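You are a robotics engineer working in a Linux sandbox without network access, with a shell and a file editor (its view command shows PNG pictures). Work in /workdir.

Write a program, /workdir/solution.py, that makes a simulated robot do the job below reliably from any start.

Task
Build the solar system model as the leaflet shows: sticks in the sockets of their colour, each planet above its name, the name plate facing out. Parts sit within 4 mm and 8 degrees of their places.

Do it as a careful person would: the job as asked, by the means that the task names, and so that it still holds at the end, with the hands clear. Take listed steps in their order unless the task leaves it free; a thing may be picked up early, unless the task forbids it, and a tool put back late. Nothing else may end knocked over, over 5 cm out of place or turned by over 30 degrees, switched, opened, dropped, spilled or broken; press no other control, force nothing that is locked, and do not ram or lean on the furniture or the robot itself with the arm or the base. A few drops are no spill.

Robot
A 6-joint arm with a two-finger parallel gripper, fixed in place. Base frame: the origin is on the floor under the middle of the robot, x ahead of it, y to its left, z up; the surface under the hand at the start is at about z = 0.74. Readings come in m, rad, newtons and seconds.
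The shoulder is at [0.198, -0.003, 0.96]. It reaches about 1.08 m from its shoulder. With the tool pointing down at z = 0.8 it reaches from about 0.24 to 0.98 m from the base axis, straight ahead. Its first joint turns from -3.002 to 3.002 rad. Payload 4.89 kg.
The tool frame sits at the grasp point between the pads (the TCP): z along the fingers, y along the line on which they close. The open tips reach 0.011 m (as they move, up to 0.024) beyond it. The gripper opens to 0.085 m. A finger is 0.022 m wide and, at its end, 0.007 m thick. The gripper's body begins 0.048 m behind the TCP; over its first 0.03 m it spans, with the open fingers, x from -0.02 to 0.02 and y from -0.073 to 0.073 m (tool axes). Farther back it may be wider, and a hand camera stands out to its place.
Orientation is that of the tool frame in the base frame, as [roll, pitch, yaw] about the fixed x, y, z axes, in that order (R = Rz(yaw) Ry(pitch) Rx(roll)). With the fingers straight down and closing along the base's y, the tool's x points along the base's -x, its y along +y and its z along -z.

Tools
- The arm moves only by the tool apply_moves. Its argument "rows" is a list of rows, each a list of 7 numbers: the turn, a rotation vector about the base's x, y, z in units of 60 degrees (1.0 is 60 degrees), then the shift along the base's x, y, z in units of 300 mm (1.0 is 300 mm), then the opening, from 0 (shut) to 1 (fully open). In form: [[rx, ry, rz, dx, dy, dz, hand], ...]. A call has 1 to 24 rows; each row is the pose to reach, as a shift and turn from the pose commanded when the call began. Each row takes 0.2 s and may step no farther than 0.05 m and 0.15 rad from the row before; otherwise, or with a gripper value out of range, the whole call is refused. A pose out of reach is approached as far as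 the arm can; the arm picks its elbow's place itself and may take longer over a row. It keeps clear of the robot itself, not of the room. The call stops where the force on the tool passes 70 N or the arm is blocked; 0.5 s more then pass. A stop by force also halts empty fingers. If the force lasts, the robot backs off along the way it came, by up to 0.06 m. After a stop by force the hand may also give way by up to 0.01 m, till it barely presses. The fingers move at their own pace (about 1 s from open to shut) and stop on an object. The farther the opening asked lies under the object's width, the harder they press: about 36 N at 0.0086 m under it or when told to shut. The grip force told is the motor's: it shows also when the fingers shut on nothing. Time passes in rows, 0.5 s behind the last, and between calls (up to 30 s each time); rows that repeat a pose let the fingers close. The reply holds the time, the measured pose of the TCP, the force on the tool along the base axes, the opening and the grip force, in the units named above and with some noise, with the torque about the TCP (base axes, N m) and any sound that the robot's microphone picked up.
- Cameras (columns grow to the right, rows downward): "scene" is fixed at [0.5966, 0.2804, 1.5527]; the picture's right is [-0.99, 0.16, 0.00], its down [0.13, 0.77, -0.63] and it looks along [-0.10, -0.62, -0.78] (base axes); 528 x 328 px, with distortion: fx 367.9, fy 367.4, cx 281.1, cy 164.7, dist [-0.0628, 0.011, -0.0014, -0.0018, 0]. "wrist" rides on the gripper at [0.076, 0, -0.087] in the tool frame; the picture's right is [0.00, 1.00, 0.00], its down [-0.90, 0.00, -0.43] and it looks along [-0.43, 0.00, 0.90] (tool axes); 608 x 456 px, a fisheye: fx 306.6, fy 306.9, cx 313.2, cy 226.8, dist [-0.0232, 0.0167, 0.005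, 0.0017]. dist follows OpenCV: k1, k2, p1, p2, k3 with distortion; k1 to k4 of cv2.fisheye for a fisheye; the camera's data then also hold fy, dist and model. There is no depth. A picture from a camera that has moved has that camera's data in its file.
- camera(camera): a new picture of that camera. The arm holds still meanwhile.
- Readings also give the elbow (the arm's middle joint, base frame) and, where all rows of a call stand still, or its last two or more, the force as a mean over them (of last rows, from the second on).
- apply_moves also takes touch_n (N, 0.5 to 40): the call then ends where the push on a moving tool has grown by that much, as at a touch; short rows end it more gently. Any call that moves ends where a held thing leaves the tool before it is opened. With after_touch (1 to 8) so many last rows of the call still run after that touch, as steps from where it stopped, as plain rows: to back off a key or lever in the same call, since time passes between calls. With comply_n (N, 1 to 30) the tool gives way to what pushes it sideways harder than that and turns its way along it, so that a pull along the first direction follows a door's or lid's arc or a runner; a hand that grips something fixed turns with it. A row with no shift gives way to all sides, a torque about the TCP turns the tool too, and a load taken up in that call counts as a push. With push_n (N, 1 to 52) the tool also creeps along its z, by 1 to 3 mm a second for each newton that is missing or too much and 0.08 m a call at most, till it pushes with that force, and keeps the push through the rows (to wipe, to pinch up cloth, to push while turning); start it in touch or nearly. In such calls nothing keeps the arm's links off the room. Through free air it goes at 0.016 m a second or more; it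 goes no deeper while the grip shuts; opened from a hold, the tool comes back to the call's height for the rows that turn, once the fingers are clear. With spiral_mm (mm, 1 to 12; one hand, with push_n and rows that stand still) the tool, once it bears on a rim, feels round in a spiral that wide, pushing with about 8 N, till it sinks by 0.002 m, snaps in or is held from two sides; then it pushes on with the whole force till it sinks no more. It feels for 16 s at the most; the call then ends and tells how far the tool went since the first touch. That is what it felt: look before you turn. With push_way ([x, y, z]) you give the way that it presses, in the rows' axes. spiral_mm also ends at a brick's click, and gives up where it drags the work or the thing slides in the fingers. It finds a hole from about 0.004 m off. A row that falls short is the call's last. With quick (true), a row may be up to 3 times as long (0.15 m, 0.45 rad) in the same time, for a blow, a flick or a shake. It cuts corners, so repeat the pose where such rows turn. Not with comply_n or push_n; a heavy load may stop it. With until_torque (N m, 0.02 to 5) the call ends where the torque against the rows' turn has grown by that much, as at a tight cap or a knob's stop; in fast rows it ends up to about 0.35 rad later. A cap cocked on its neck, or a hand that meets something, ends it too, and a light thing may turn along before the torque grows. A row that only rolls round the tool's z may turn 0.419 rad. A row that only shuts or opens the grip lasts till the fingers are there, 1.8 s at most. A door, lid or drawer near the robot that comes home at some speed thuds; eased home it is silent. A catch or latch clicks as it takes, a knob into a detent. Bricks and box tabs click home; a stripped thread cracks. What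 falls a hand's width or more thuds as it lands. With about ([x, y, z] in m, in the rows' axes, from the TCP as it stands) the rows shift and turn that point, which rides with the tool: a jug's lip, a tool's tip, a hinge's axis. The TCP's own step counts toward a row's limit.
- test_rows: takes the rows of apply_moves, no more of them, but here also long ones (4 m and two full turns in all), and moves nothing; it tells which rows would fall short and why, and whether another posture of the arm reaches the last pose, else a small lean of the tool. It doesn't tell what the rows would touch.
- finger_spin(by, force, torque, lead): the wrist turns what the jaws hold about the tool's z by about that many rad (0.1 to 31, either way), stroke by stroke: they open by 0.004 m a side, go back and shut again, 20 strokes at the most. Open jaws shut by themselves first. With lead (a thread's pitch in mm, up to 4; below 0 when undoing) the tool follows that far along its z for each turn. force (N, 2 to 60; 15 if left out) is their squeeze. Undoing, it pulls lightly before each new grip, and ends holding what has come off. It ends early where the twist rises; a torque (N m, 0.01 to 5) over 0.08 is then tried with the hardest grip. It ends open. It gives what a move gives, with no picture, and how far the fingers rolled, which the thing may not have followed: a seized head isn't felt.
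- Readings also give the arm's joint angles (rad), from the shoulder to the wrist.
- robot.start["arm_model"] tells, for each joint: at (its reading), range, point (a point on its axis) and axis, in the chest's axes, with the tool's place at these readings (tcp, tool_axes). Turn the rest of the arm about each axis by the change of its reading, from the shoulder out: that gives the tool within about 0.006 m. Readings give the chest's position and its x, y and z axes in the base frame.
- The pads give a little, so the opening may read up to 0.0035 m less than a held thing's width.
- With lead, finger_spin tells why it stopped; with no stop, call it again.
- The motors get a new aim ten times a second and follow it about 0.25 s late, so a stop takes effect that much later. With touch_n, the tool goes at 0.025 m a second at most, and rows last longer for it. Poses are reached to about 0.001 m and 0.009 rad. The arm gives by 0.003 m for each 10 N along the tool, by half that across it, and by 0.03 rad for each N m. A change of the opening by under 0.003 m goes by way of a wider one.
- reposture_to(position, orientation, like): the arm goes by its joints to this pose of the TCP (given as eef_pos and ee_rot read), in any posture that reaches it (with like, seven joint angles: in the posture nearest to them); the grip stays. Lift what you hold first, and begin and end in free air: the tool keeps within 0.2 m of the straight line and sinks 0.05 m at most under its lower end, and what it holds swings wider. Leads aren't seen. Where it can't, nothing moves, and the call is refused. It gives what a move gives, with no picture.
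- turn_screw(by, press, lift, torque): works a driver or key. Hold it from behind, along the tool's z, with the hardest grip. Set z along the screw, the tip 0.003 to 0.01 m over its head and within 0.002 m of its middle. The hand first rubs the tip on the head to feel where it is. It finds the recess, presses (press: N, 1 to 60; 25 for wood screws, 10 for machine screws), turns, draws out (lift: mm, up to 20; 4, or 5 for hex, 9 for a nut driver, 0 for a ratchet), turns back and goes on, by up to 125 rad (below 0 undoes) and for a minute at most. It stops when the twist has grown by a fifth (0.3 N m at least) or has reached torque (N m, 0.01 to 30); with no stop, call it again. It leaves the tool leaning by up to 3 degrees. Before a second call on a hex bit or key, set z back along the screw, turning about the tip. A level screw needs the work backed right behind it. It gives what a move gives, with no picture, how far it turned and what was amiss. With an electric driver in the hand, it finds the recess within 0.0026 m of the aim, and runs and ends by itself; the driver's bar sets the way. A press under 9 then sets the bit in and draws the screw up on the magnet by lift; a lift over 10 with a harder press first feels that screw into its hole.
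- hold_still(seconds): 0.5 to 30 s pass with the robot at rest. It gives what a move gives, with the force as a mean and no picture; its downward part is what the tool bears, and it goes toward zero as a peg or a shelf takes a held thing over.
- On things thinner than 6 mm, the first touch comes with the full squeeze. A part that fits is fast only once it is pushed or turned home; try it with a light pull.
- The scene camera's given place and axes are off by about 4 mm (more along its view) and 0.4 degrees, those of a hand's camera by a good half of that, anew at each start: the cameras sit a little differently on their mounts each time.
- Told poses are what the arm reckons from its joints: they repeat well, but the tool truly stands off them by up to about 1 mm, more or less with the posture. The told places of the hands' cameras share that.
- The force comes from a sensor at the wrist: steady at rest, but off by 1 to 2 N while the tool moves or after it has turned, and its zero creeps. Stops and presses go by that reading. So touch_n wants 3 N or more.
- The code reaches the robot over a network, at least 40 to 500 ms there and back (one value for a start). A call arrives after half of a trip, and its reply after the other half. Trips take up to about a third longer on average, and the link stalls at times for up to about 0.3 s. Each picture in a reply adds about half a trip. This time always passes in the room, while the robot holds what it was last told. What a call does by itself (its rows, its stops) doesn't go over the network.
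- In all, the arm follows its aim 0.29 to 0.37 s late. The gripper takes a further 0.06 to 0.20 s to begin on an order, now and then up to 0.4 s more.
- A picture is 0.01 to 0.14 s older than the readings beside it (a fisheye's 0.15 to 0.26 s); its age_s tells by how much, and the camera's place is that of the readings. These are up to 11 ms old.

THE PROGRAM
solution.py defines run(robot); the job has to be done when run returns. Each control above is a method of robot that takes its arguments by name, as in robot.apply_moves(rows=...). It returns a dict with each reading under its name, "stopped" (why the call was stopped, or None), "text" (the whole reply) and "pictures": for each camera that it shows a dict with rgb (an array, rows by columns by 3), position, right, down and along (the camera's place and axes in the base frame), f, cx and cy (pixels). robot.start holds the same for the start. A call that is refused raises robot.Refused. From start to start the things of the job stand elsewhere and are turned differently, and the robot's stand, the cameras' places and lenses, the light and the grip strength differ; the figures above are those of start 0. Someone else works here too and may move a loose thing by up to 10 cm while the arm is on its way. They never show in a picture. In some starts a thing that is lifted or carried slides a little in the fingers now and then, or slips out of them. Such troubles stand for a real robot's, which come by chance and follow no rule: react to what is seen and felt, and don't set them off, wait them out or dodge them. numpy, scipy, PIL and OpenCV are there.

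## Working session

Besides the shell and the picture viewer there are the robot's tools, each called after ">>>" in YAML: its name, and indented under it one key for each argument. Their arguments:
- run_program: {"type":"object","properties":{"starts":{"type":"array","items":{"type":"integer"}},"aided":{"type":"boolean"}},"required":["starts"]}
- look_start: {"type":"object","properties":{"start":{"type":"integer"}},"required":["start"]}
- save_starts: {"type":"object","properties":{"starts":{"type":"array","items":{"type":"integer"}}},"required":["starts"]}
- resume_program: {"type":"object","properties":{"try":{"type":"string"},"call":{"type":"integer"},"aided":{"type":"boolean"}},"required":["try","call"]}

Start 0 reads:
clock: 0.0
eef_pos: [0.1833, -0.5183, 1.0209]
ee_rot: [-3.14, 0.0, 3.141]
wrist_force: [0.0, 0.0, 0.0]
moment: [0.0, 0.0, 0.0]
finger_gap: 0.0851
gripper_force: 0.0
joint angles: [-1.592, 0.099, 0.0, 1.782, 1.883, 1.571, -1.59]
elbow: [0.0659, -0.0419, 1.3829]
chest position: [0.0001, -0.0, 0.9599]
chest axes: [[1.0, 0.0, 0.0], [0.0, 1.0, 0.0], [0.0, 0.0, 1.0]]
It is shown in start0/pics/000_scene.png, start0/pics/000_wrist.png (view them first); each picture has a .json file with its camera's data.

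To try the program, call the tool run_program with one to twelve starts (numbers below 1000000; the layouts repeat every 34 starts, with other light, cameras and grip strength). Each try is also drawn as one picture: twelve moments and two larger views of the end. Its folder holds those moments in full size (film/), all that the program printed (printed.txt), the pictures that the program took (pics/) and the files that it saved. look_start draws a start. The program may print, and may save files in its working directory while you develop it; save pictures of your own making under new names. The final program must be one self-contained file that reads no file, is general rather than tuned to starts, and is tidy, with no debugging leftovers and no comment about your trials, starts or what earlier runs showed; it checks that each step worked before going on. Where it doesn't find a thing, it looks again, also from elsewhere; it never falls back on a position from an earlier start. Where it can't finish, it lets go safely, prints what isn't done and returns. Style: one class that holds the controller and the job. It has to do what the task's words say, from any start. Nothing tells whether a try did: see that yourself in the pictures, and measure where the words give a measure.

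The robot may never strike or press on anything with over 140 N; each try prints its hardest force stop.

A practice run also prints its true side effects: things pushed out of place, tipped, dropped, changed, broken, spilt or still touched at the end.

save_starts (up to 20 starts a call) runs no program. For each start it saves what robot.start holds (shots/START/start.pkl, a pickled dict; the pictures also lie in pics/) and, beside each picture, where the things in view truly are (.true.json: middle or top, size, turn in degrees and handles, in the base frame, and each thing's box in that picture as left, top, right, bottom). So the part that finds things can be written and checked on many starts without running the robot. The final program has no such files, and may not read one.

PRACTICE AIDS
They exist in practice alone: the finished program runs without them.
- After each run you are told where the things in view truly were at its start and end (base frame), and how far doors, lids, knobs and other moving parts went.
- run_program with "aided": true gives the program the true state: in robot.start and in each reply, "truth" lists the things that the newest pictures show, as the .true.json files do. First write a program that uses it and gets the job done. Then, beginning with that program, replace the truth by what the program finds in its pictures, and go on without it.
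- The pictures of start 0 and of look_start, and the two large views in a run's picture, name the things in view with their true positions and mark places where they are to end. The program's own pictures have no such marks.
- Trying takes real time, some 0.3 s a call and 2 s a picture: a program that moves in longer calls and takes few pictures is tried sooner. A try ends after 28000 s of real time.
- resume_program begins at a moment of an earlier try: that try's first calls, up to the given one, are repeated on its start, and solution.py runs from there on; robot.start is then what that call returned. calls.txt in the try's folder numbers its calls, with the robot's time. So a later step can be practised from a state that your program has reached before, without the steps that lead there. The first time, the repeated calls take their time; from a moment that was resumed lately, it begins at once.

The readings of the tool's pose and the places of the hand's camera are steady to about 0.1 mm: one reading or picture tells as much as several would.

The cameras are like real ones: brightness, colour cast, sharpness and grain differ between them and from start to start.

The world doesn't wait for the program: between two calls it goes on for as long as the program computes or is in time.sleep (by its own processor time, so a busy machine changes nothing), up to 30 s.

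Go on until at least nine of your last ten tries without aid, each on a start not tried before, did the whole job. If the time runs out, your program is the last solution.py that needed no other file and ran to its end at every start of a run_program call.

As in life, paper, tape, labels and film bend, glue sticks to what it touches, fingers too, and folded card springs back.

```bash
cd /workdir; ls -laR . | head -50; cat start0/pics/*.json; nproc; python3 -c "import cv2, scipy, numpy; print(cv2.__version__, scipy.__version__, numpy.__version__)"; pip list 2>/dev/null
```

```text
.:
total 16
drwxr-xr-x  4 agent agent 4096 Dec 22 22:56 .
drwxr-xr-x 22 root  root  4096 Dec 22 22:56 ..
drwxr-xr-x  2 agent agent 4096 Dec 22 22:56 pics
drwxr-xr-x  3 agent agent 4096 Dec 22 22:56 start0

./pics:
total 8
drwxr-xr-x 2 agent agent 4096 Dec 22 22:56 .
drwxr-xr-x 4 agent agent 4096 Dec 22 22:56 ..

./start0:
total 12
drwxr-xr-x 3 agent agent 4096 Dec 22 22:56 .
drwxr-xr-x 4 agent agent 4096 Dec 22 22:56 ..
drwxr-xr-x 2 agent agent 4096 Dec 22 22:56 pics

./start0/pics:
total 660
drwxr-xr-x 2 agent agent   4096 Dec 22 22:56 .
drwxr-xr-x 3 agent agent   4096 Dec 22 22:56 ..
-rw-r--r-- 1 agent agent    276 Jan  1  1970 000_scene.json
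-rw-r--r-- 1 agent agent 275565 Jan  1  1970 000_scene.png
-rw-r--r-- 1 agent agent    272 Jan  1  1970 000_wrist.json
-rw-r--r-- 1 agent agent 380530 Jan  1  1970 000_wrist.png
{"position": [0.5966, 0.2804, 1.5527], "right": [-0.9869, 0.1613, 0.0], "down": [0.1257, 0.7693, -0.6264], "along": [-0.101, -0.6182, -0.7795], "f": 367.9, "cx": 281.1, "cy": 164.7, "fy": 367.4, "dist": [-0.0628, 0.011, -0.0014, -0.0018, 0], "model": "radial", "age_s": 0.101}{"position": [0.1075, -0.5184, 1.1079], "right": [0.0016, 1.0, -0.0015], "down": [0.9029, -0.0009, 0.4297], "along": [0.4297, -0.002, -0.9029], "f": 306.6, "cx": 313.2, "cy": 226.8, "fy": 306.9, "dist": [-0.0232, 0.0167, 0.005, 0.0017], "model": "fisheye", "age_s": 0.228}2
4.12.0 1.16.1 2.3.5
```

View /workdir/start0/pics/000_scene.png

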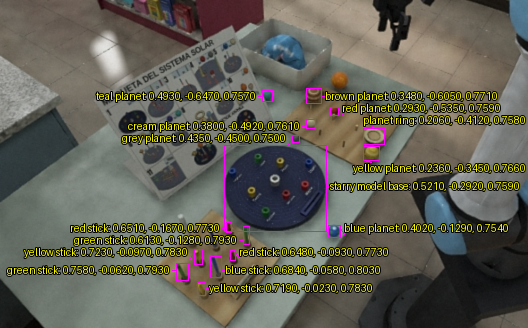

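View /workdir/start0/pics/000_wrist.png

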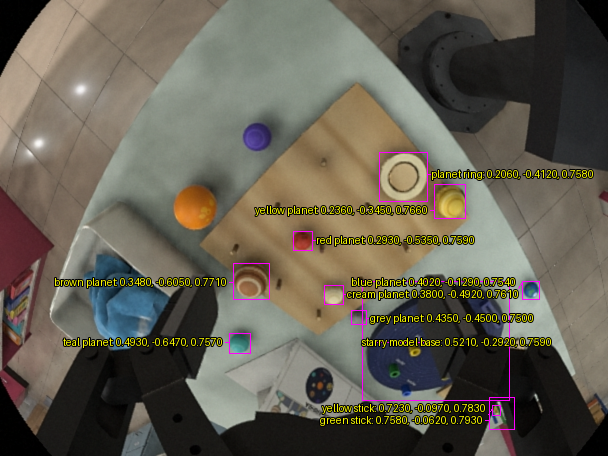

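>>> save_starts:
  starts: [0,1,2,3,4,5,6,7,8,9,10,11,12,13,14,15,16,17,18,19]

```text
shots/0: start.pkl, pics/000_scene.true.json, pics/000_wrist.true.json
shots/1: start.pkl, pics/000_scene.true.json, pics/000_wrist.true.json
shots/2: start.pkl, pics/000_scene.true.json, pics/000_wrist.true.json
shots/3: start.pkl, pics/000_scene.true.json, pics/000_wrist.true.json
shots/4: start.pkl, pics/000_scene.true.json, pics/000_wrist.true.json
shots/5: start.pkl, pics/000_scene.true.json, pics/000_wrist.true.json
shots/6: start.pkl, pics/000_scene.true.json, pics/000_wrist.true.json
shots/7: start.pkl, pics/000_scene.true.json, pics/000_wrist.true.json
shots/8: start.pkl, pics/000_scene.true.json, pics/000_wrist.true.json
shots/9: start.pkl, pics/000_scene.true.json, pics/000_wrist.true.json
shots/10: start.pkl, pics/000_scene.true.json, pics/000_wrist.true.json
shots/11: start.pkl, pics/000_scene.true.json, pics/000_wrist.true.json
shots/12: start.pkl, pics/000_scene.true.json, pics/000_wrist.true.json
shots/13: start.pkl, pics/000_scene.true.json, pics/000_wrist.true.json
shots/14: start.pkl, pics/000_scene.true.json, pics/000_wrist.true.json
shots/15: start.pkl, pics/000_scene.true.json, pics/000_wrist.true.json
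shots/16: start.pkl, pics/000_scene.true.json, pics/000_wrist.true.json
shots/17: start.pkl, pics/000_scene.true.json, pics/000_wrist.true.json
shots/18: start.pkl, pics/000_scene.true.json, pics/000_wrist.true.json
shots/19: start.pkl, pics/000_scene.true.json, pics/000_wrist.true.json
```

>>> look_start:
  start: 1

```text
clock: 0.0
eef_pos: [0.2188, -0.4944, 1.0356]
ee_rot: [3.14, 0.0, -3.14]
wrist_force: [0.0, 0.0, 0.0]
moment: [0.0, 0.0, 0.0]
finger_gap: 0.0851
gripper_force: 0.1
joint angles: [-1.52, 0.059, 0.0, 1.787, 1.845, 1.571, -1.522]
elbow: [0.0681, -0.0249, 1.3841]
chest position: [-0.0, -0.0, 0.96]
chest axes: [[1.0, 0.0, 0.0], [0.0, 1.0, 0.0], [0.0, 0.0, 1.0]]
pictures: runs/002_start1/pics/000_scene.png, runs/002_start1/pics/000_wrist.png
```

```bash
cd /workdir; ls -R shots/0 runs; cat shots/0/pics/000_scene.true.json; echo; cat shots/0/pics/000_wrist.true.json; python3 -c "
import pickle
d=pickle.load(open('shots/0/start.pkl','rb'))
for k,v in d.items():
    if k=='pictures':
        for c,p in v.items(): print(c,{a:(b if a!='rgb' else b.shape) for a,b in p.items()})
    else: print(k,v)
"
```

```text
runs:
002_start1

runs/002_start1:
pics

runs/002_start1/pics:
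000_scene.json
000_scene.png
000_wrist.json
000_wrist.png

shots/0:
pics
start.pkl

shots/0/pics:
000_scene.json
000_scene.png
000_scene.true.json
000_wrist.json
000_wrist.png
000_wrist.true.json
{"time_s": 0.0, "things": [{"name": "starry model base", "centre": [0.521, -0.292, 0.759], "size": [0.27, 0.27, 0.038], "yaw": -135.0, "tilt": 0, "foot_top_z": [0.74, 0.778], "box": [224, 145, 326, 231]}, {"name": "red stick", "centre": [0.648, -0.093, 0.773], "size": [0.008, 0.008, 0.05], "yaw": -135.0, "tilt": 0, "foot_top_z": [0.748, 0.798], "box": [230, 250, 235, 260]}, {"name": "grey planet", "centre": [0.435, -0.45, 0.75], "size": [0.022, 0.021, 0.02], "yaw": 75.0, "tilt": 0, "foot_top_z": [0.74, 0.76], "box": [292, 135, 299, 142]}, {"name": "yellow stick", "centre": [0.723, -0.097, 0.783], "size": [0.008, 0.008, 0.07], "yaw": -135.0, "tilt": 0, "foot_top_z": [0.748, 0.818], "box": [194, 249, 202, 264]}, {"name": "cream planet", "centre": [0.38, -0.492, 0.761], "size": [0.028, 0.028, 0.026], "yaw": 137.0, "tilt": 0, "foot_top_z": [0.748, 0.774], "box": [306, 119, 315, 128]}, {"name": "yellow stick", "centre": [0.719, -0.023, 0.783], "size": [0.008, 0.008, 0.07], "yaw": -135.0, "tilt": 0, "foot_top_z": [0.748, 0.818], "box": [197, 282, 205, 295]}, {"name": "blue planet", "centre": [0.402, -0.129, 0.754], "size": [0.03, 0.03, 0.028], "yaw": 167.0, "tilt": 0, "foot_top_z": [0.74, 0.768], "box": [328, 225, 340, 237]}, {"name": "red stick", "centre": [0.651, -0.167, 0.773], "size": [0.008, 0.008, 0.05], "yaw": -135.0, "tilt": 0, "foot_top_z": [0.748, 0.798], "box": [226, 222, 231, 232]}, {"name": "red planet", "centre": [0.293, -0.535, 0.759], "size": [0.025, 0.025, 0.023], "yaw": 148.0, "tilt": 0, "foot_top_z": [0.748, 0.771], "box": [330, 107, 338, 115]}, {"name": "green stick",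 "centre": [0.758, -0.062, 0.793], "size": [0.008, 0.008, 0.09], "yaw": -135.0, "tilt": 0, "foot_top_z": [0.748, 0.838], "box": [176, 263, 188, 280]}, {"name": "brown planet", "centre": [0.348, -0.605, 0.771], "size": [0.048, 0.048, 0.047], "yaw": -74.0, "tilt": 0, "foot_top_z": [0.748, 0.795], "box": [306, 88, 321, 103]}, {"name": "planet ring", "centre": [0.206, -0.412, 0.758], "size": [0.059, 0.059, 0.005], "yaw": -135.0, "tilt": 0, "foot_top_z": [0.756, 0.761], "box": [363, 128, 384, 144]}, {"name": "green stick", "centre": [0.613, -0.128, 0.793], "size": [0.008, 0.008, 0.09], "yaw": -135.0, "tilt": 0, "foot_top_z": [0.748, 0.838], "box": [243, 226, 249, 244]}, {"name": "yellow planet", "centre": [0.236, -0.345, 0.766], "size": [0.045, 0.045, 0.037], "yaw": -144.0, "tilt": 0, "foot_top_z": [0.748, 0.785], "box": [363, 146, 379, 160]}, {"name": "blue stick", "centre": [0.684, -0.058, 0.803], "size": [0.008, 0.008, 0.11], "yaw": -135.0, "tilt": 0, "foot_top_z": [0.748, 0.858], "box": [210, 256, 221, 277]}, {"name": "teal planet", "centre": [0.493, -0.647, 0.757], "size": [0.034, 0.034, 0.034], "yaw": -60.0, "tilt": 0, "foot_top_z": [0.74, 0.774], "box": [262, 90, 272, 101]}]}
{"time_s": 0.0, "things": [{"name": "starry model base", "centre": [0.521, -0.292, 0.759], "size": [0.27, 0.27, 0.038], "yaw": -135.0, "tilt": 0, "foot_top_z": [0.74, 0.778], "box": [362, 281, 509, 400]}, {"name": "red stick", "centre": [0.648, -0.093, 0.773], "size": [0.008, 0.008, 0.05], "yaw": -135.0, "tilt": 0, "foot_top_z": [0.748, 0.798]}, {"name": "grey planet", "centre": [0.435, -0.45, 0.75], "size": [0.022, 0.021, 0.02], "yaw": 75.0, "tilt": 0, "foot_top_z": [0.74, 0.76], "box": [351, 310, 366, 324]}, {"name": "yellow stick", "centre": [0.723, -0.097, 0.783], "size": [0.008, 0.008, 0.07],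 "yaw": -135.0, "tilt": 0, "foot_top_z": [0.748, 0.818], "box": [492, 405, 500, 415]}, {"name": "cream planet", "centre": [0.38, -0.492, 0.761], "size": [0.028, 0.028, 0.026], "yaw": 137.0, "tilt": 0, "foot_top_z": [0.748, 0.774], "box": [324, 285, 343, 304]}, {"name": "yellow stick", "centre": [0.719, -0.023, 0.783], "size": [0.008, 0.008, 0.07], "yaw": -135.0, "tilt": 0, "foot_top_z": [0.748, 0.818]}, {"name": "blue planet", "centre": [0.402, -0.129, 0.754], "size": [0.03, 0.03, 0.028], "yaw": 167.0, "tilt": 0, "foot_top_z": [0.74, 0.768], "box": [522, 281, 539, 299]}, {"name": "red stick", "centre": [0.651, -0.167, 0.773], "size": [0.008, 0.008, 0.05], "yaw": -135.0, "tilt": 0, "foot_top_z": [0.748, 0.798]}, {"name": "red planet", "centre": [0.293, -0.535, 0.759], "size": [0.025, 0.025, 0.023], "yaw": 148.0, "tilt": 0, "foot_top_z": [0.748, 0.771], "box": [293, 231, 312, 250]}, {"name": "green stick", "centre": [0.758, -0.062, 0.793], "size": [0.008, 0.008, 0.09], "yaw": -135.0, "tilt": 0, "foot_top_z": [0.748, 0.838], "box": [489, 397, 514, 429]}, {"name": "brown planet", "centre": [0.348, -0.605, 0.771], "size": [0.048, 0.048, 0.047], "yaw": -74.0, "tilt": 0, "foot_top_z": [0.748, 0.795], "box": [233, 263, 269, 299]}, {"name": "planet ring", "centre": [0.206, -0.412, 0.758], "size": [0.059, 0.059, 0.005], "yaw": -135.0, "tilt": 0, "foot_top_z": [0.756, 0.761], "box": [379, 152, 427, 201]}, {"name": "green stick", "centre": [0.613, -0.128, 0.793], "size": [0.008, 0.008, 0.09], "yaw": -135.0, "tilt": 0, "foot_top_z": [0.748, 0.838]}, {"name": "yellow planet", "centre": [0.236, -0.345, 0.766], "size": [0.045, 0.045, 0.037], "yaw": -144.0, "tilt": 0, "foot_top_z": [0.748, 0.785], "box": [434, 184, 465, 218]}, {"name": "blue stick", "centre": [0.684, -0.058, 0.803], "size":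 [0.008, 0.008, 0.11], "yaw": -135.0, "tilt": 0, "foot_top_z": [0.748, 0.858]}, {"name": "teal planet", "centre": [0.493, -0.647, 0.757], "size": [0.034, 0.034, 0.034], "yaw": -60.0, "tilt": 0, "foot_top_z": [0.74, 0.774], "box": [229, 333, 250, 353]}]}stopped None
text clock: 0.0
eef_pos: [0.1833, -0.5183, 1.0209]
ee_rot: [-3.14, 0.0, 3.141]
wrist_force: [0.0, 0.0, 0.0]
moment: [0.0, 0.0, 0.0]
finger_gap: 0.0851
gripper_force: 0.0
joint angles: [-1.592, 0.099, 0.0, 1.782, 1.883, 1.571, -1.59]
elbow: [0.0659, -0.0419, 1.3829]
chest position: [0.0001, -0.0, 0.9599]
chest axes: [[1.0, 0.0, 0.0], [0.0, 1.0, 0.0], [0.0, 0.0, 1.0]]
clock 0.0
eef_pos [0.1833, -0.5183, 1.0209]
ee_rot [-3.14, 0.0, 3.141]
wrist_force [0.0, 0.0, 0.0]
moment [0.0, 0.0, 0.0]
finger_gap 0.0851
gripper_force 0.0
joint angles [-1.592, 0.099, 0.0, 1.782, 1.883, 1.571, -1.59]
elbow [0.0659, -0.0419, 1.3829]
chest position [0.0001, -0.0, 0.9599]
chest axes [[1.0, 0.0, 0.0], [0.0, 1.0, 0.0], [0.0, 0.0, 1.0]]
scene {'position': array([0.5966, 0.2804, 1.5527]), 'right': array([-0.9869,  0.1613,  0.    ]), 'down': array([ 0.1257,  0.7693, -0.6264]), 'along': array([-0.101 , -0.6182, -0.7795]), 'f': 367.9, 'cx': 281.1, 'cy': 164.7, 'fy': 367.4, 'dist': array([-0.0628,  0.011 , -0.0014, -0.0018,  0.    ]), 'model': 'radial', 'age_s': 0.101, 'rgb': (328, 528, 3)}
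wrist {'position': array([ 0.1075, -0.5184,  1.1079]), 'right': array([ 0.0016,  1.    , -0.0015]), 'down': array([ 9.029e-01, -9.000e-04,  4.297e-01]), 'along': array([ 0.4297, -0.002 , -0.9029]), 'f': 306.6, 'cx': 313.2, 'cy': 226.8, 'fy': 306.9, 'dist': array([-0.0232,  0.0167,  0.005 ,  0.0017]), 'model': 'fisheye', 'age_s': 0.228, 'rgb': (456, 608, 3)}
arm_model {'at': [-1.59104, 0.09931, 0.0, 1.7825, 1.88304, 1.57167, -1.59069], 'range': [[-2.96706, 2.96706], [-1.65806, 1.95477], [0.0, 0.0], [0.03491, 2.86234], [-1.15192, 4.76475], [-2.96706, 2.96706], [-3.05433, 3.05433]], 'point': [[0.06, 0.0, 0.0], [0.198, -0.0028, 0.0], [0.198, -0.0028, 0.0], [0.0661, -0.0423, 0.4229], [0.0586, -0.4154, 0.3029], [0.1855, -0.418, 0.3029], [0.1834, -0.5181, 0.203]], 'axis': [[0.0, 0.0, 1.0], [0.9998, -0.0203, 0.0], [0.0, 0.0, 0.0], [0.9998, -0.0203, 0.0], [-0.9998, 0.0203, 0.0], [0.0203, 0.9998, -0.001], [-0.0008, -0.001, -1.0]], 'slides': [False, False, False, False, False, False, False], 'tcp': [0.1833, -0.5182, 0.0609], 'tool_axes': [[-1.0, 0.0003, 0.0008], [0.0003, 1.0, -0.001], [-0.0008, -0.001, -1.0]]}
```

View /workdir/runs/002_start1/pics/000_scene.png

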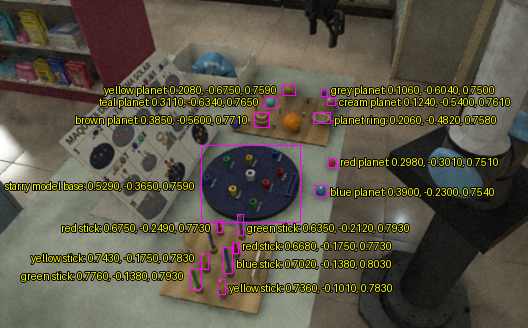

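View /workdir/runs/002_start1/pics/000_wrist.png

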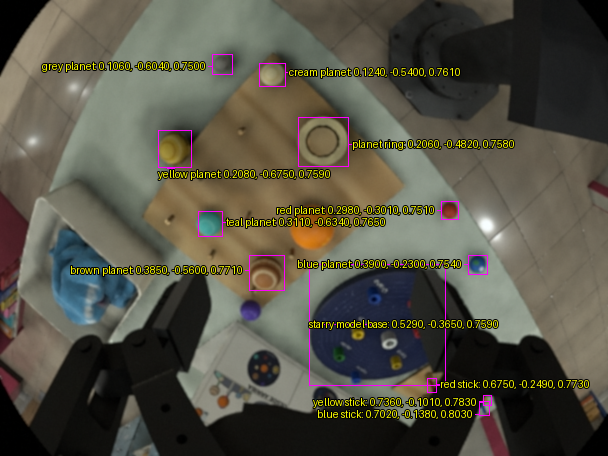

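```bash
cd /workdir; mkdir -p v; python3 -c "
import pickle, cv2, numpy as np, json
ims=[];ws=[]
for s in range(20):
    d=pickle.load(open(f'shots/{s}/start.pkl','rb'))
    im=d['pictures']['scene']['rgb'][...,::-1].copy(); w=d['pictures']['wrist']['rgb'][...,::-1].copy()
    print(s,im.shape,w.shape,d['eef_pos'],d['ee_rot'],d['pictures']['scene']['position'],d['pictures']['scene']['f'],d['pictures']['wrist']['f'], d['chest position'])
    cv2.putText(im,str(s),(5,20),0,0.7,(0,255,255),2)
    ims.append(cv2.resize(im,(528,328))); ws.append(w)
for k in range(2):
    cv2.imwrite(f'v/scenes{k}.png',np.vstack([np.hstack(ims[k*9+i*3:k*9+i*3+3]) for i in range(3)]))
d=pickle.load(open(f'shots/0/start.pkl','rb'))
cv2.imwrite('v/s0.png',cv2.resize(d['pictures']['scene']['rgb'][...,::-1],None,fx=3,fy=3,interpolation=cv2.INTER_CUBIC))
"

```

```text
0 (328, 528, 3) (456, 608, 3) [0.1833, -0.5183, 1.0209] [-3.14, 0.0, 3.141] [0.5966 0.2804 1.5527] 367.9 306.6 [0.0001, -0.0, 0.9599]
1 (328, 528, 3) (456, 608, 3) [0.2188, -0.4944, 1.0356] [3.14, 0.0, -3.14] [0.8016 0.2479 1.4832] 359.5 306.6 [-0.0, -0.0, 0.96]
2 (328, 528, 3) (456, 608, 3) [0.3767, -0.2872, 1.0485] [3.141, 0.0, 3.141] [0.0922 0.4369 1.4445] 437.8 306.6 [0.0, 0.0001, 0.9601]
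3 (328, 528, 3) (456, 608, 3) [0.5166, -0.0972, 1.0637] [-3.14, 0.0, 3.14] [0.5404 0.3253 1.6669] 437.8 306.6 [0.0001, -0.0001, 0.9601]
4 (328, 528, 3) (456, 608, 3) [0.4615, -0.1767, 1.0083] [3.141, 0.0, -3.141] [0.8403 0.4294 1.3831] 364.7 306.6 [0.0, 0.0, 0.96]
5 (328, 528, 3) (456, 608, 3) [0.4098, -0.1838, 1.0282] [-3.14, -0.003, -3.14] [0.0109 0.7937 1.3683] 399.5 306.6 [-0.0, -0.0001, 0.9601]
6 (328, 528, 3) (456, 608, 3) [0.5828, -0.0649, 1.0465] [-3.142, 0.0, -3.141] [-0.249  -0.4633  1.4243] 358.8 306.6 [-0.0001, 0.0001, 0.9599]
7 (328, 528, 3) (456, 608, 3) [0.5818, 0.0108, 1.0436] [-3.142, 0.0, -3.14] [0.108  0.6141 1.6895] 404.7 306.6 [0.0, 0.0001, 0.9598]
8 (328, 528, 3) (456, 608, 3) [0.4439, -0.104, 1.0837] [-3.142, 0.0, 3.142] [-0.4959 -0.5416  1.7181] 437.8 306.6 [0.0001, 0.0002, 0.9599]
9 (328, 528, 3) (456, 608, 3) [0.3191, -0.508, 1.0638] [3.142, 0.0, -3.141] [-0.3161 -0.2907  1.3801] 406.4 306.6 [-0.0001, -0.0, 0.9599]
10 (328, 528, 3) (456, 608, 3) [0.3284, -0.3768, 1.039] [-3.141, 0.0, -3.141] [0.6795 0.2009 1.54  ] 333.7 306.6 [-0.0001, 0.0001, 0.96]
11 (328, 528, 3) (456, 608, 3) [0.5524, -0.3343, 0.997] [3.141, 0.0, -3.142] [-0.1811 -0.4596  1.5257] 390.4 306.6 [0.0, -0.0001, 0.9599]
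12 (328, 528, 3) (456, 608, 3) [0.3295, -0.294, 1.0515] [-3.141, -0.002, -3.14] [0.7063 0.3165 1.4996] 378.4 306.6 [-0.0001, -0.0, 0.9602]
13 (328, 528, 3) (456, 608, 3) [0.3537, -0.476, 1.0724] [-3.141, 0.0, -3.141] [0.6051 0.2762 1.6162] 350.8 306.6 [-0.0002, -0.0, 0.9601]
14 (328, 528, 3) (456, 608, 3) [0.5743, -0.008, 1.0069] [3.141, 0.0, -3.141] [-0.2473 -0.3849  1.6433] 337.1 306.6 [0.0, -0.0002, 0.9599]
15 (328, 528, 3) (456, 608, 3) [0.6424, 0.0332, 1.0323] [-3.141, -0.002, 3.141] [-0.5566 -0.759   1.5864] 437.8 306.6 [0.0, 0.0001, 0.9602]
16 (328, 528, 3) (456, 608, 3) [0.5525, 0.168, 1.024] [3.141, 0.0, -3.141] [0.8466 0.3072 1.5842] 355.1 306.6 [0.0, -0.0001, 0.96]
17 (328, 528, 3) (456, 608, 3) [0.1784, -0.5533, 0.98] [3.14, 0.0, 3.142] [0.8669 0.5736 1.7654] 437.8 306.6 [-0.0001, -0.0, 0.9599]
18 (328, 528, 3) (456, 608, 3) [0.4114, -0.4932, 1.0701] [-3.141, 0.0, -3.141] [0.7201 0.246  1.5835] 323.9 306.6 [0.0, -0.0001, 0.9601]
19 (328, 528, 3) (456, 608, 3) [0.3812, 0.3829, 1.0089] [-3.142, 0.0, -3.142] [-0.2384 -0.4377  1.3934] 426.3 306.6 [0.0001, 0.0002, 0.9601]
```

View /workdir/v/s0.png

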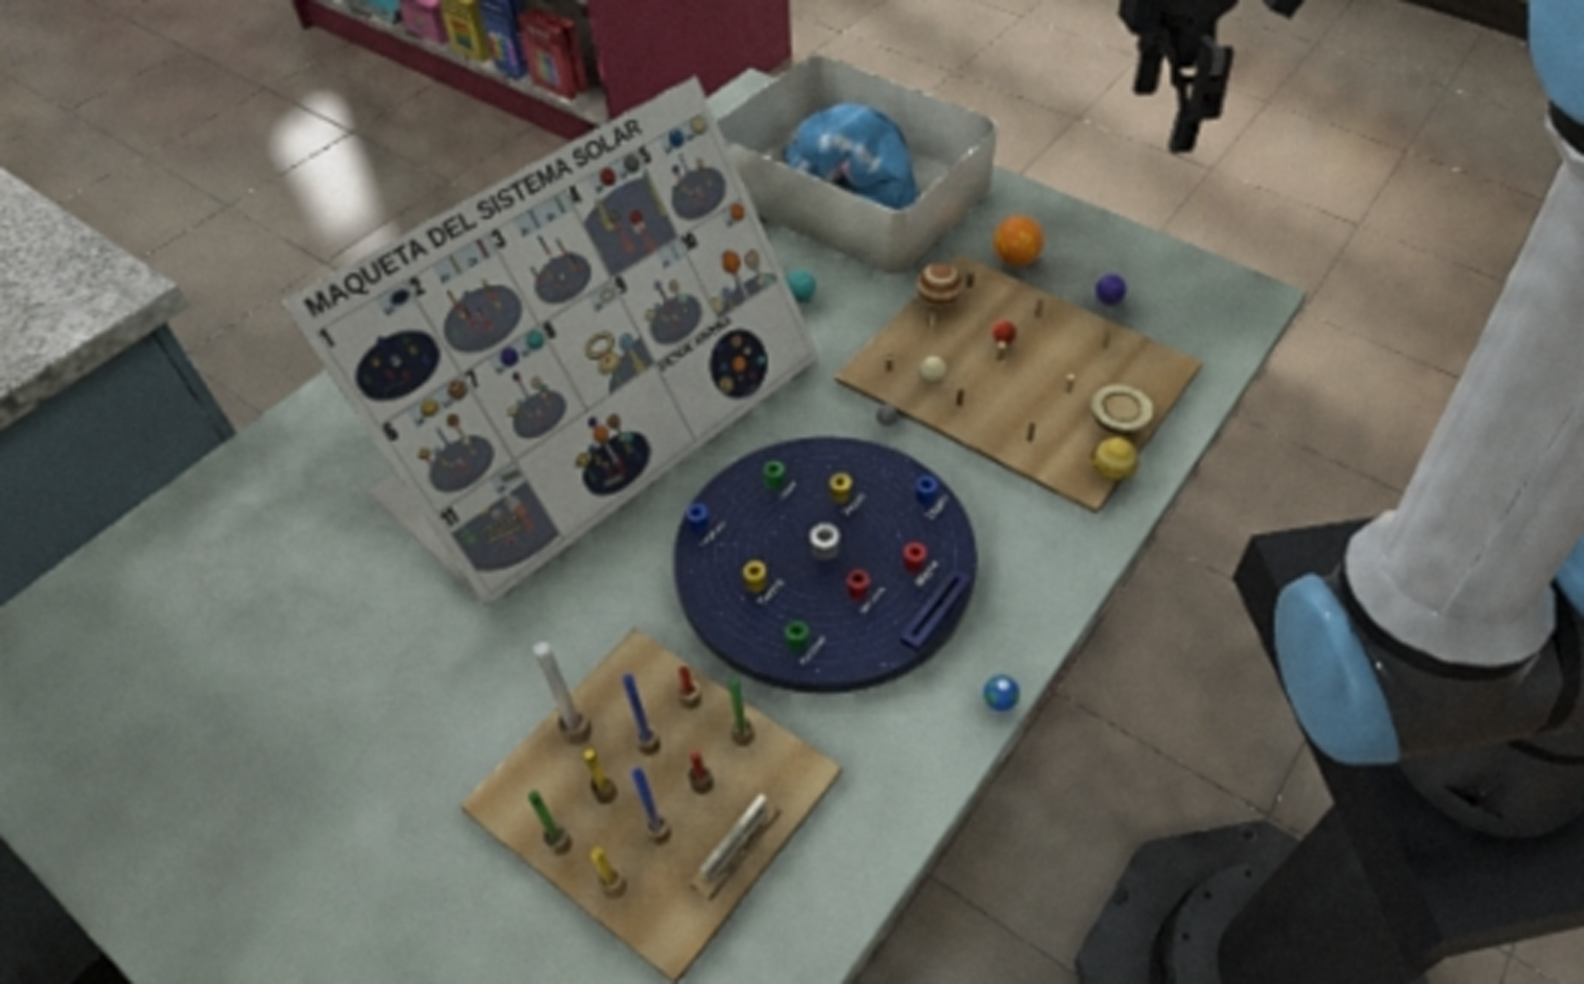

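View /workdir/v/scenes0.png

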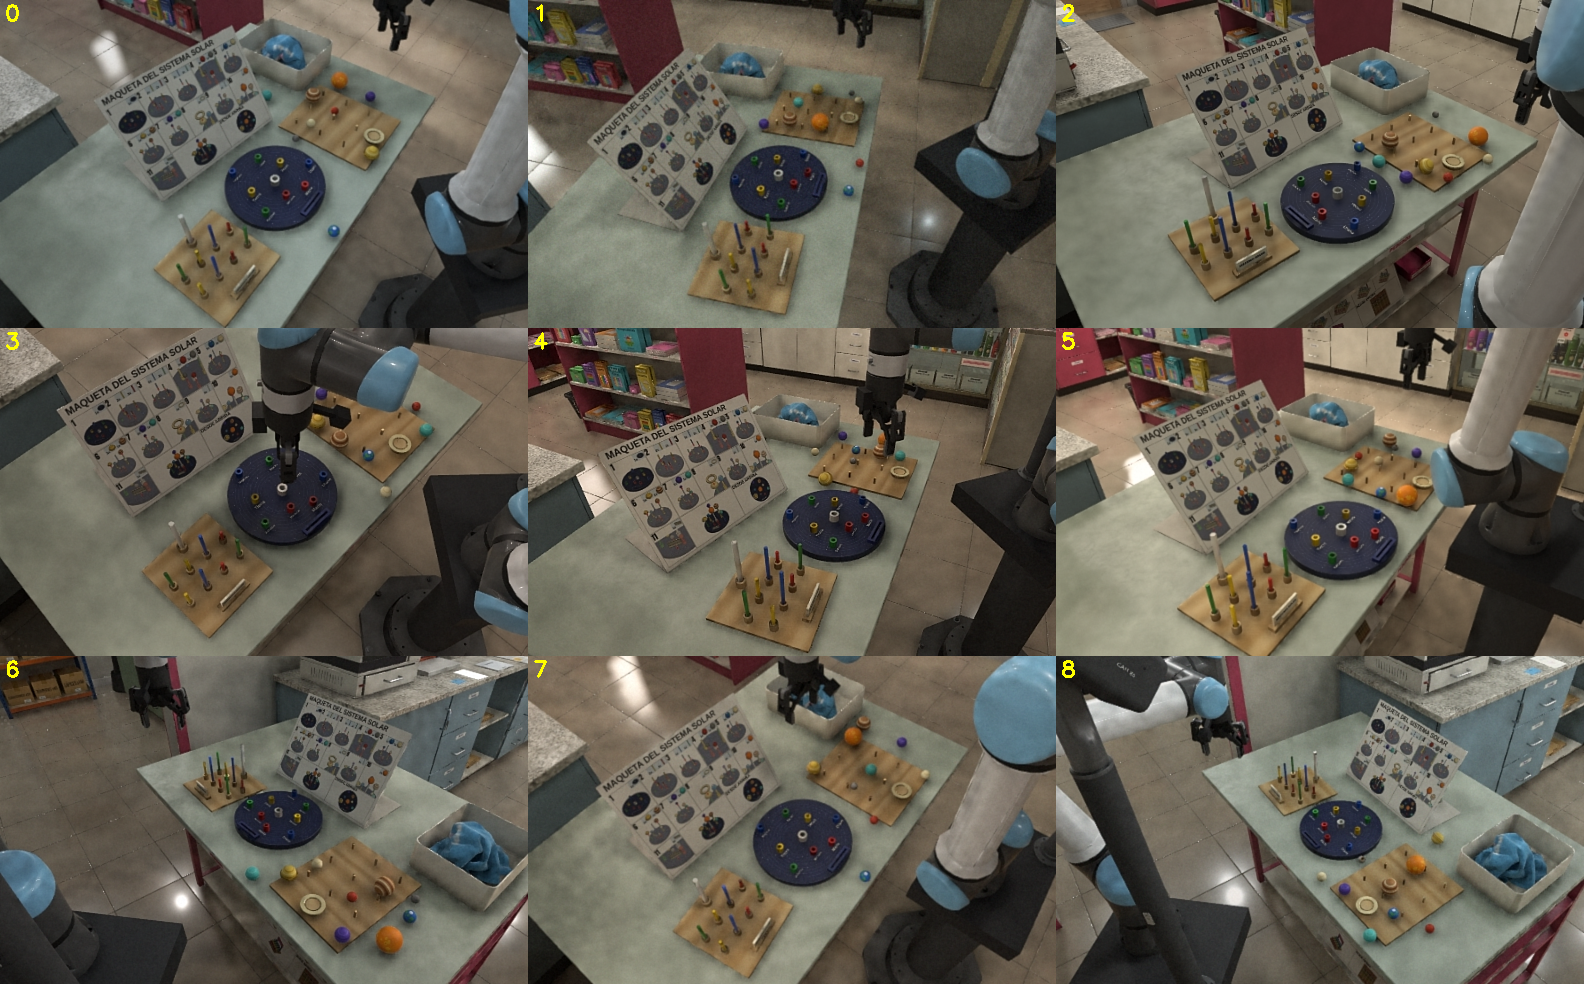

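>>> save_starts:
  starts: [20,21,22,23,24,25,26,27,28,29,30,31,32,33,34,35,36,37,38,39]

```text
shots/20: start.pkl, pics/000_scene.true.json, pics/000_wrist.true.json
shots/21: start.pkl, pics/000_scene.true.json, pics/000_wrist.true.json
shots/22: start.pkl, pics/000_scene.true.json, pics/000_wrist.true.json
shots/23: start.pkl, pics/000_scene.true.json, pics/000_wrist.true.json
shots/24: start.pkl, pics/000_scene.true.json, pics/000_wrist.true.json
shots/25: start.pkl, pics/000_scene.true.json, pics/000_wrist.true.json
shots/26: start.pkl, pics/000_scene.true.json, pics/000_wrist.true.json
shots/27: start.pkl, pics/000_scene.true.json, pics/000_wrist.true.json
shots/28: start.pkl, pics/000_scene.true.json, pics/000_wrist.true.json
shots/29: start.pkl, pics/000_scene.true.json, pics/000_wrist.true.json
shots/30: start.pkl, pics/000_scene.true.json, pics/000_wrist.true.json
shots/31: start.pkl, pics/000_scene.true.json, pics/000_wrist.true.json
shots/32: start.pkl, pics/000_scene.true.json, pics/000_wrist.true.json
shots/33: start.pkl, pics/000_scene.true.json, pics/000_wrist.true.json
shots/34: start.pkl, pics/000_scene.true.json, pics/000_wrist.true.json
shots/35: start.pkl, pics/000_scene.true.json, pics/000_wrist.true.json
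shots/36: start.pkl, pics/000_scene.true.json, pics/000_wrist.true.json
shots/37: start.pkl, pics/000_scene.true.json, pics/000_wrist.true.json
shots/38: start.pkl, pics/000_scene.true.json, pics/000_wrist.true.json
shots/39: start.pkl, pics/000_scene.true.json, pics/000_wrist.true.json
```

```bash
cd /workdir; python3 -c "
import pickle, cv2, numpy as np, json
ims=[]
for s in range(40):
    d=pickle.load(open(f'shots/{s}/start.pkl','rb'))
    im=d['pictures']['scene']['rgb'][...,::-1].copy()
    cv2.putText(im,str(s),(5,20),0,0.7,(0,255,255),2)
    ims.append(cv2.resize(im,(528,328)))
    T=json.load(open(f'shots/{s}/pics/000_scene.true.json'))['things']+json.load(open(f'shots/{s}/pics/000_wrist.true.json'))['things']
    b=[t for t in T if 'base' in t['name']]
    st=[t for t in T if 'stick' in t['name']]
    print(s,b[0]['centre'] if b else None,b[0]['yaw'] if b else None,st[0]['yaw'] if st else None, sorted(set(t['name'] for t in T)-{'starry model base','red stick','grey planet','yellow stick','cream planet','blue planet','red planet','green stick','brown planet','planet ring','yellow planet','blue stick','teal planet'}))
for k in range(4):
    cv2.imwrite(f'v/scenes{k}.png',np.vstack([np.hstack(ims[k*9+i*3:k*9+i*3+3]) for i in range(3)]))
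"

```

```text
0 [0.521, -0.292, 0.759] -135.0 -135.0 []
1 [0.529, -0.365, 0.759] -137.0 -132.0 []
2 [0.681, -0.073, 0.759] -179.0 -91.0 []
3 [0.519, -0.203, 0.759] -138.0 -133.0 []
4 [0.527, -0.236, 0.759] -137.0 -129.0 []
5 [0.408, 0.173, 0.759] -90.0 -89.0 []
6 [0.605, -0.362, 0.759] -132.0 -135.0 []
7 [0.469, 0.162, 0.759] -88.0 -82.0 []
8 [0.549, -0.406, 0.759] -137.0 -138.0 []
9 [0.62, -0.243, 0.759] -132.0 -138.0 []
10 [0.505, -0.436, 0.759] -131.0 -128.0 []
11 [0.557, -0.394, 0.759] -134.0 -134.0 []
12 [0.556, -0.332, 0.759] -131.0 -131.0 []
13 [0.58, -0.297, 0.759] -135.0 -129.0 []
14 [0.413, -0.249, 0.759] -41.0 -130.0 []
15 [0.594, -0.307, 0.759] -133.0 -140.0 []
16 [0.602, -0.224, 0.759] -134.0 -132.0 []
17 [0.587, -0.316, 0.759] -130.0 -144.0 []
18 [0.581, -0.329, 0.759] 44.0 -133.0 []
19 [0.473, 0.12, 0.759] -89.0 -87.0 []
20 [0.417, 0.202, 0.759] -93.0 -97.0 []
21 [0.522, -0.28, 0.759] 135.0 -137.0 []
22 [0.598, -0.302, 0.759] -140.0 -141.0 []
23 [0.628, -0.256, 0.759] -128.0 -135.0 []
24 [0.46, -0.177, 0.759] -141.0 -142.0 []
25 [0.582, -0.383, 0.759] -139.0 -125.0 []
26 [0.486, -0.328, 0.759] 129.0 -132.0 []
27 [0.558, -0.182, 0.759] -137.0 -138.0 []
28 [0.558, -0.187, 0.759] -134.0 -135.0 []
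29 [0.574, -0.206, 0.759] -133.0 -129.0 []
30 [0.508, -0.312, 0.759] -135.0 -128.0 []
31 [0.51, -0.289, 0.759] -131.0 -131.0 []
32 [0.454, -0.219, 0.759] -132.0 -136.0 []
33 [0.44, -0.283, 0.759] -131.0 -133.0 []
34 [0.521, -0.292, 0.759] -135.0 -135.0 []
35 [0.529, -0.366, 0.759] -137.0 -132.0 []
36 [0.681, -0.074, 0.759] -179.0 -91.0 []
37 [0.519, -0.203, 0.759] -138.0 -133.0 []
38 [0.527, -0.236, 0.759] -137.0 -129.0 []
39 [0.408, 0.173, 0.759] -90.0 -89.0 []
```

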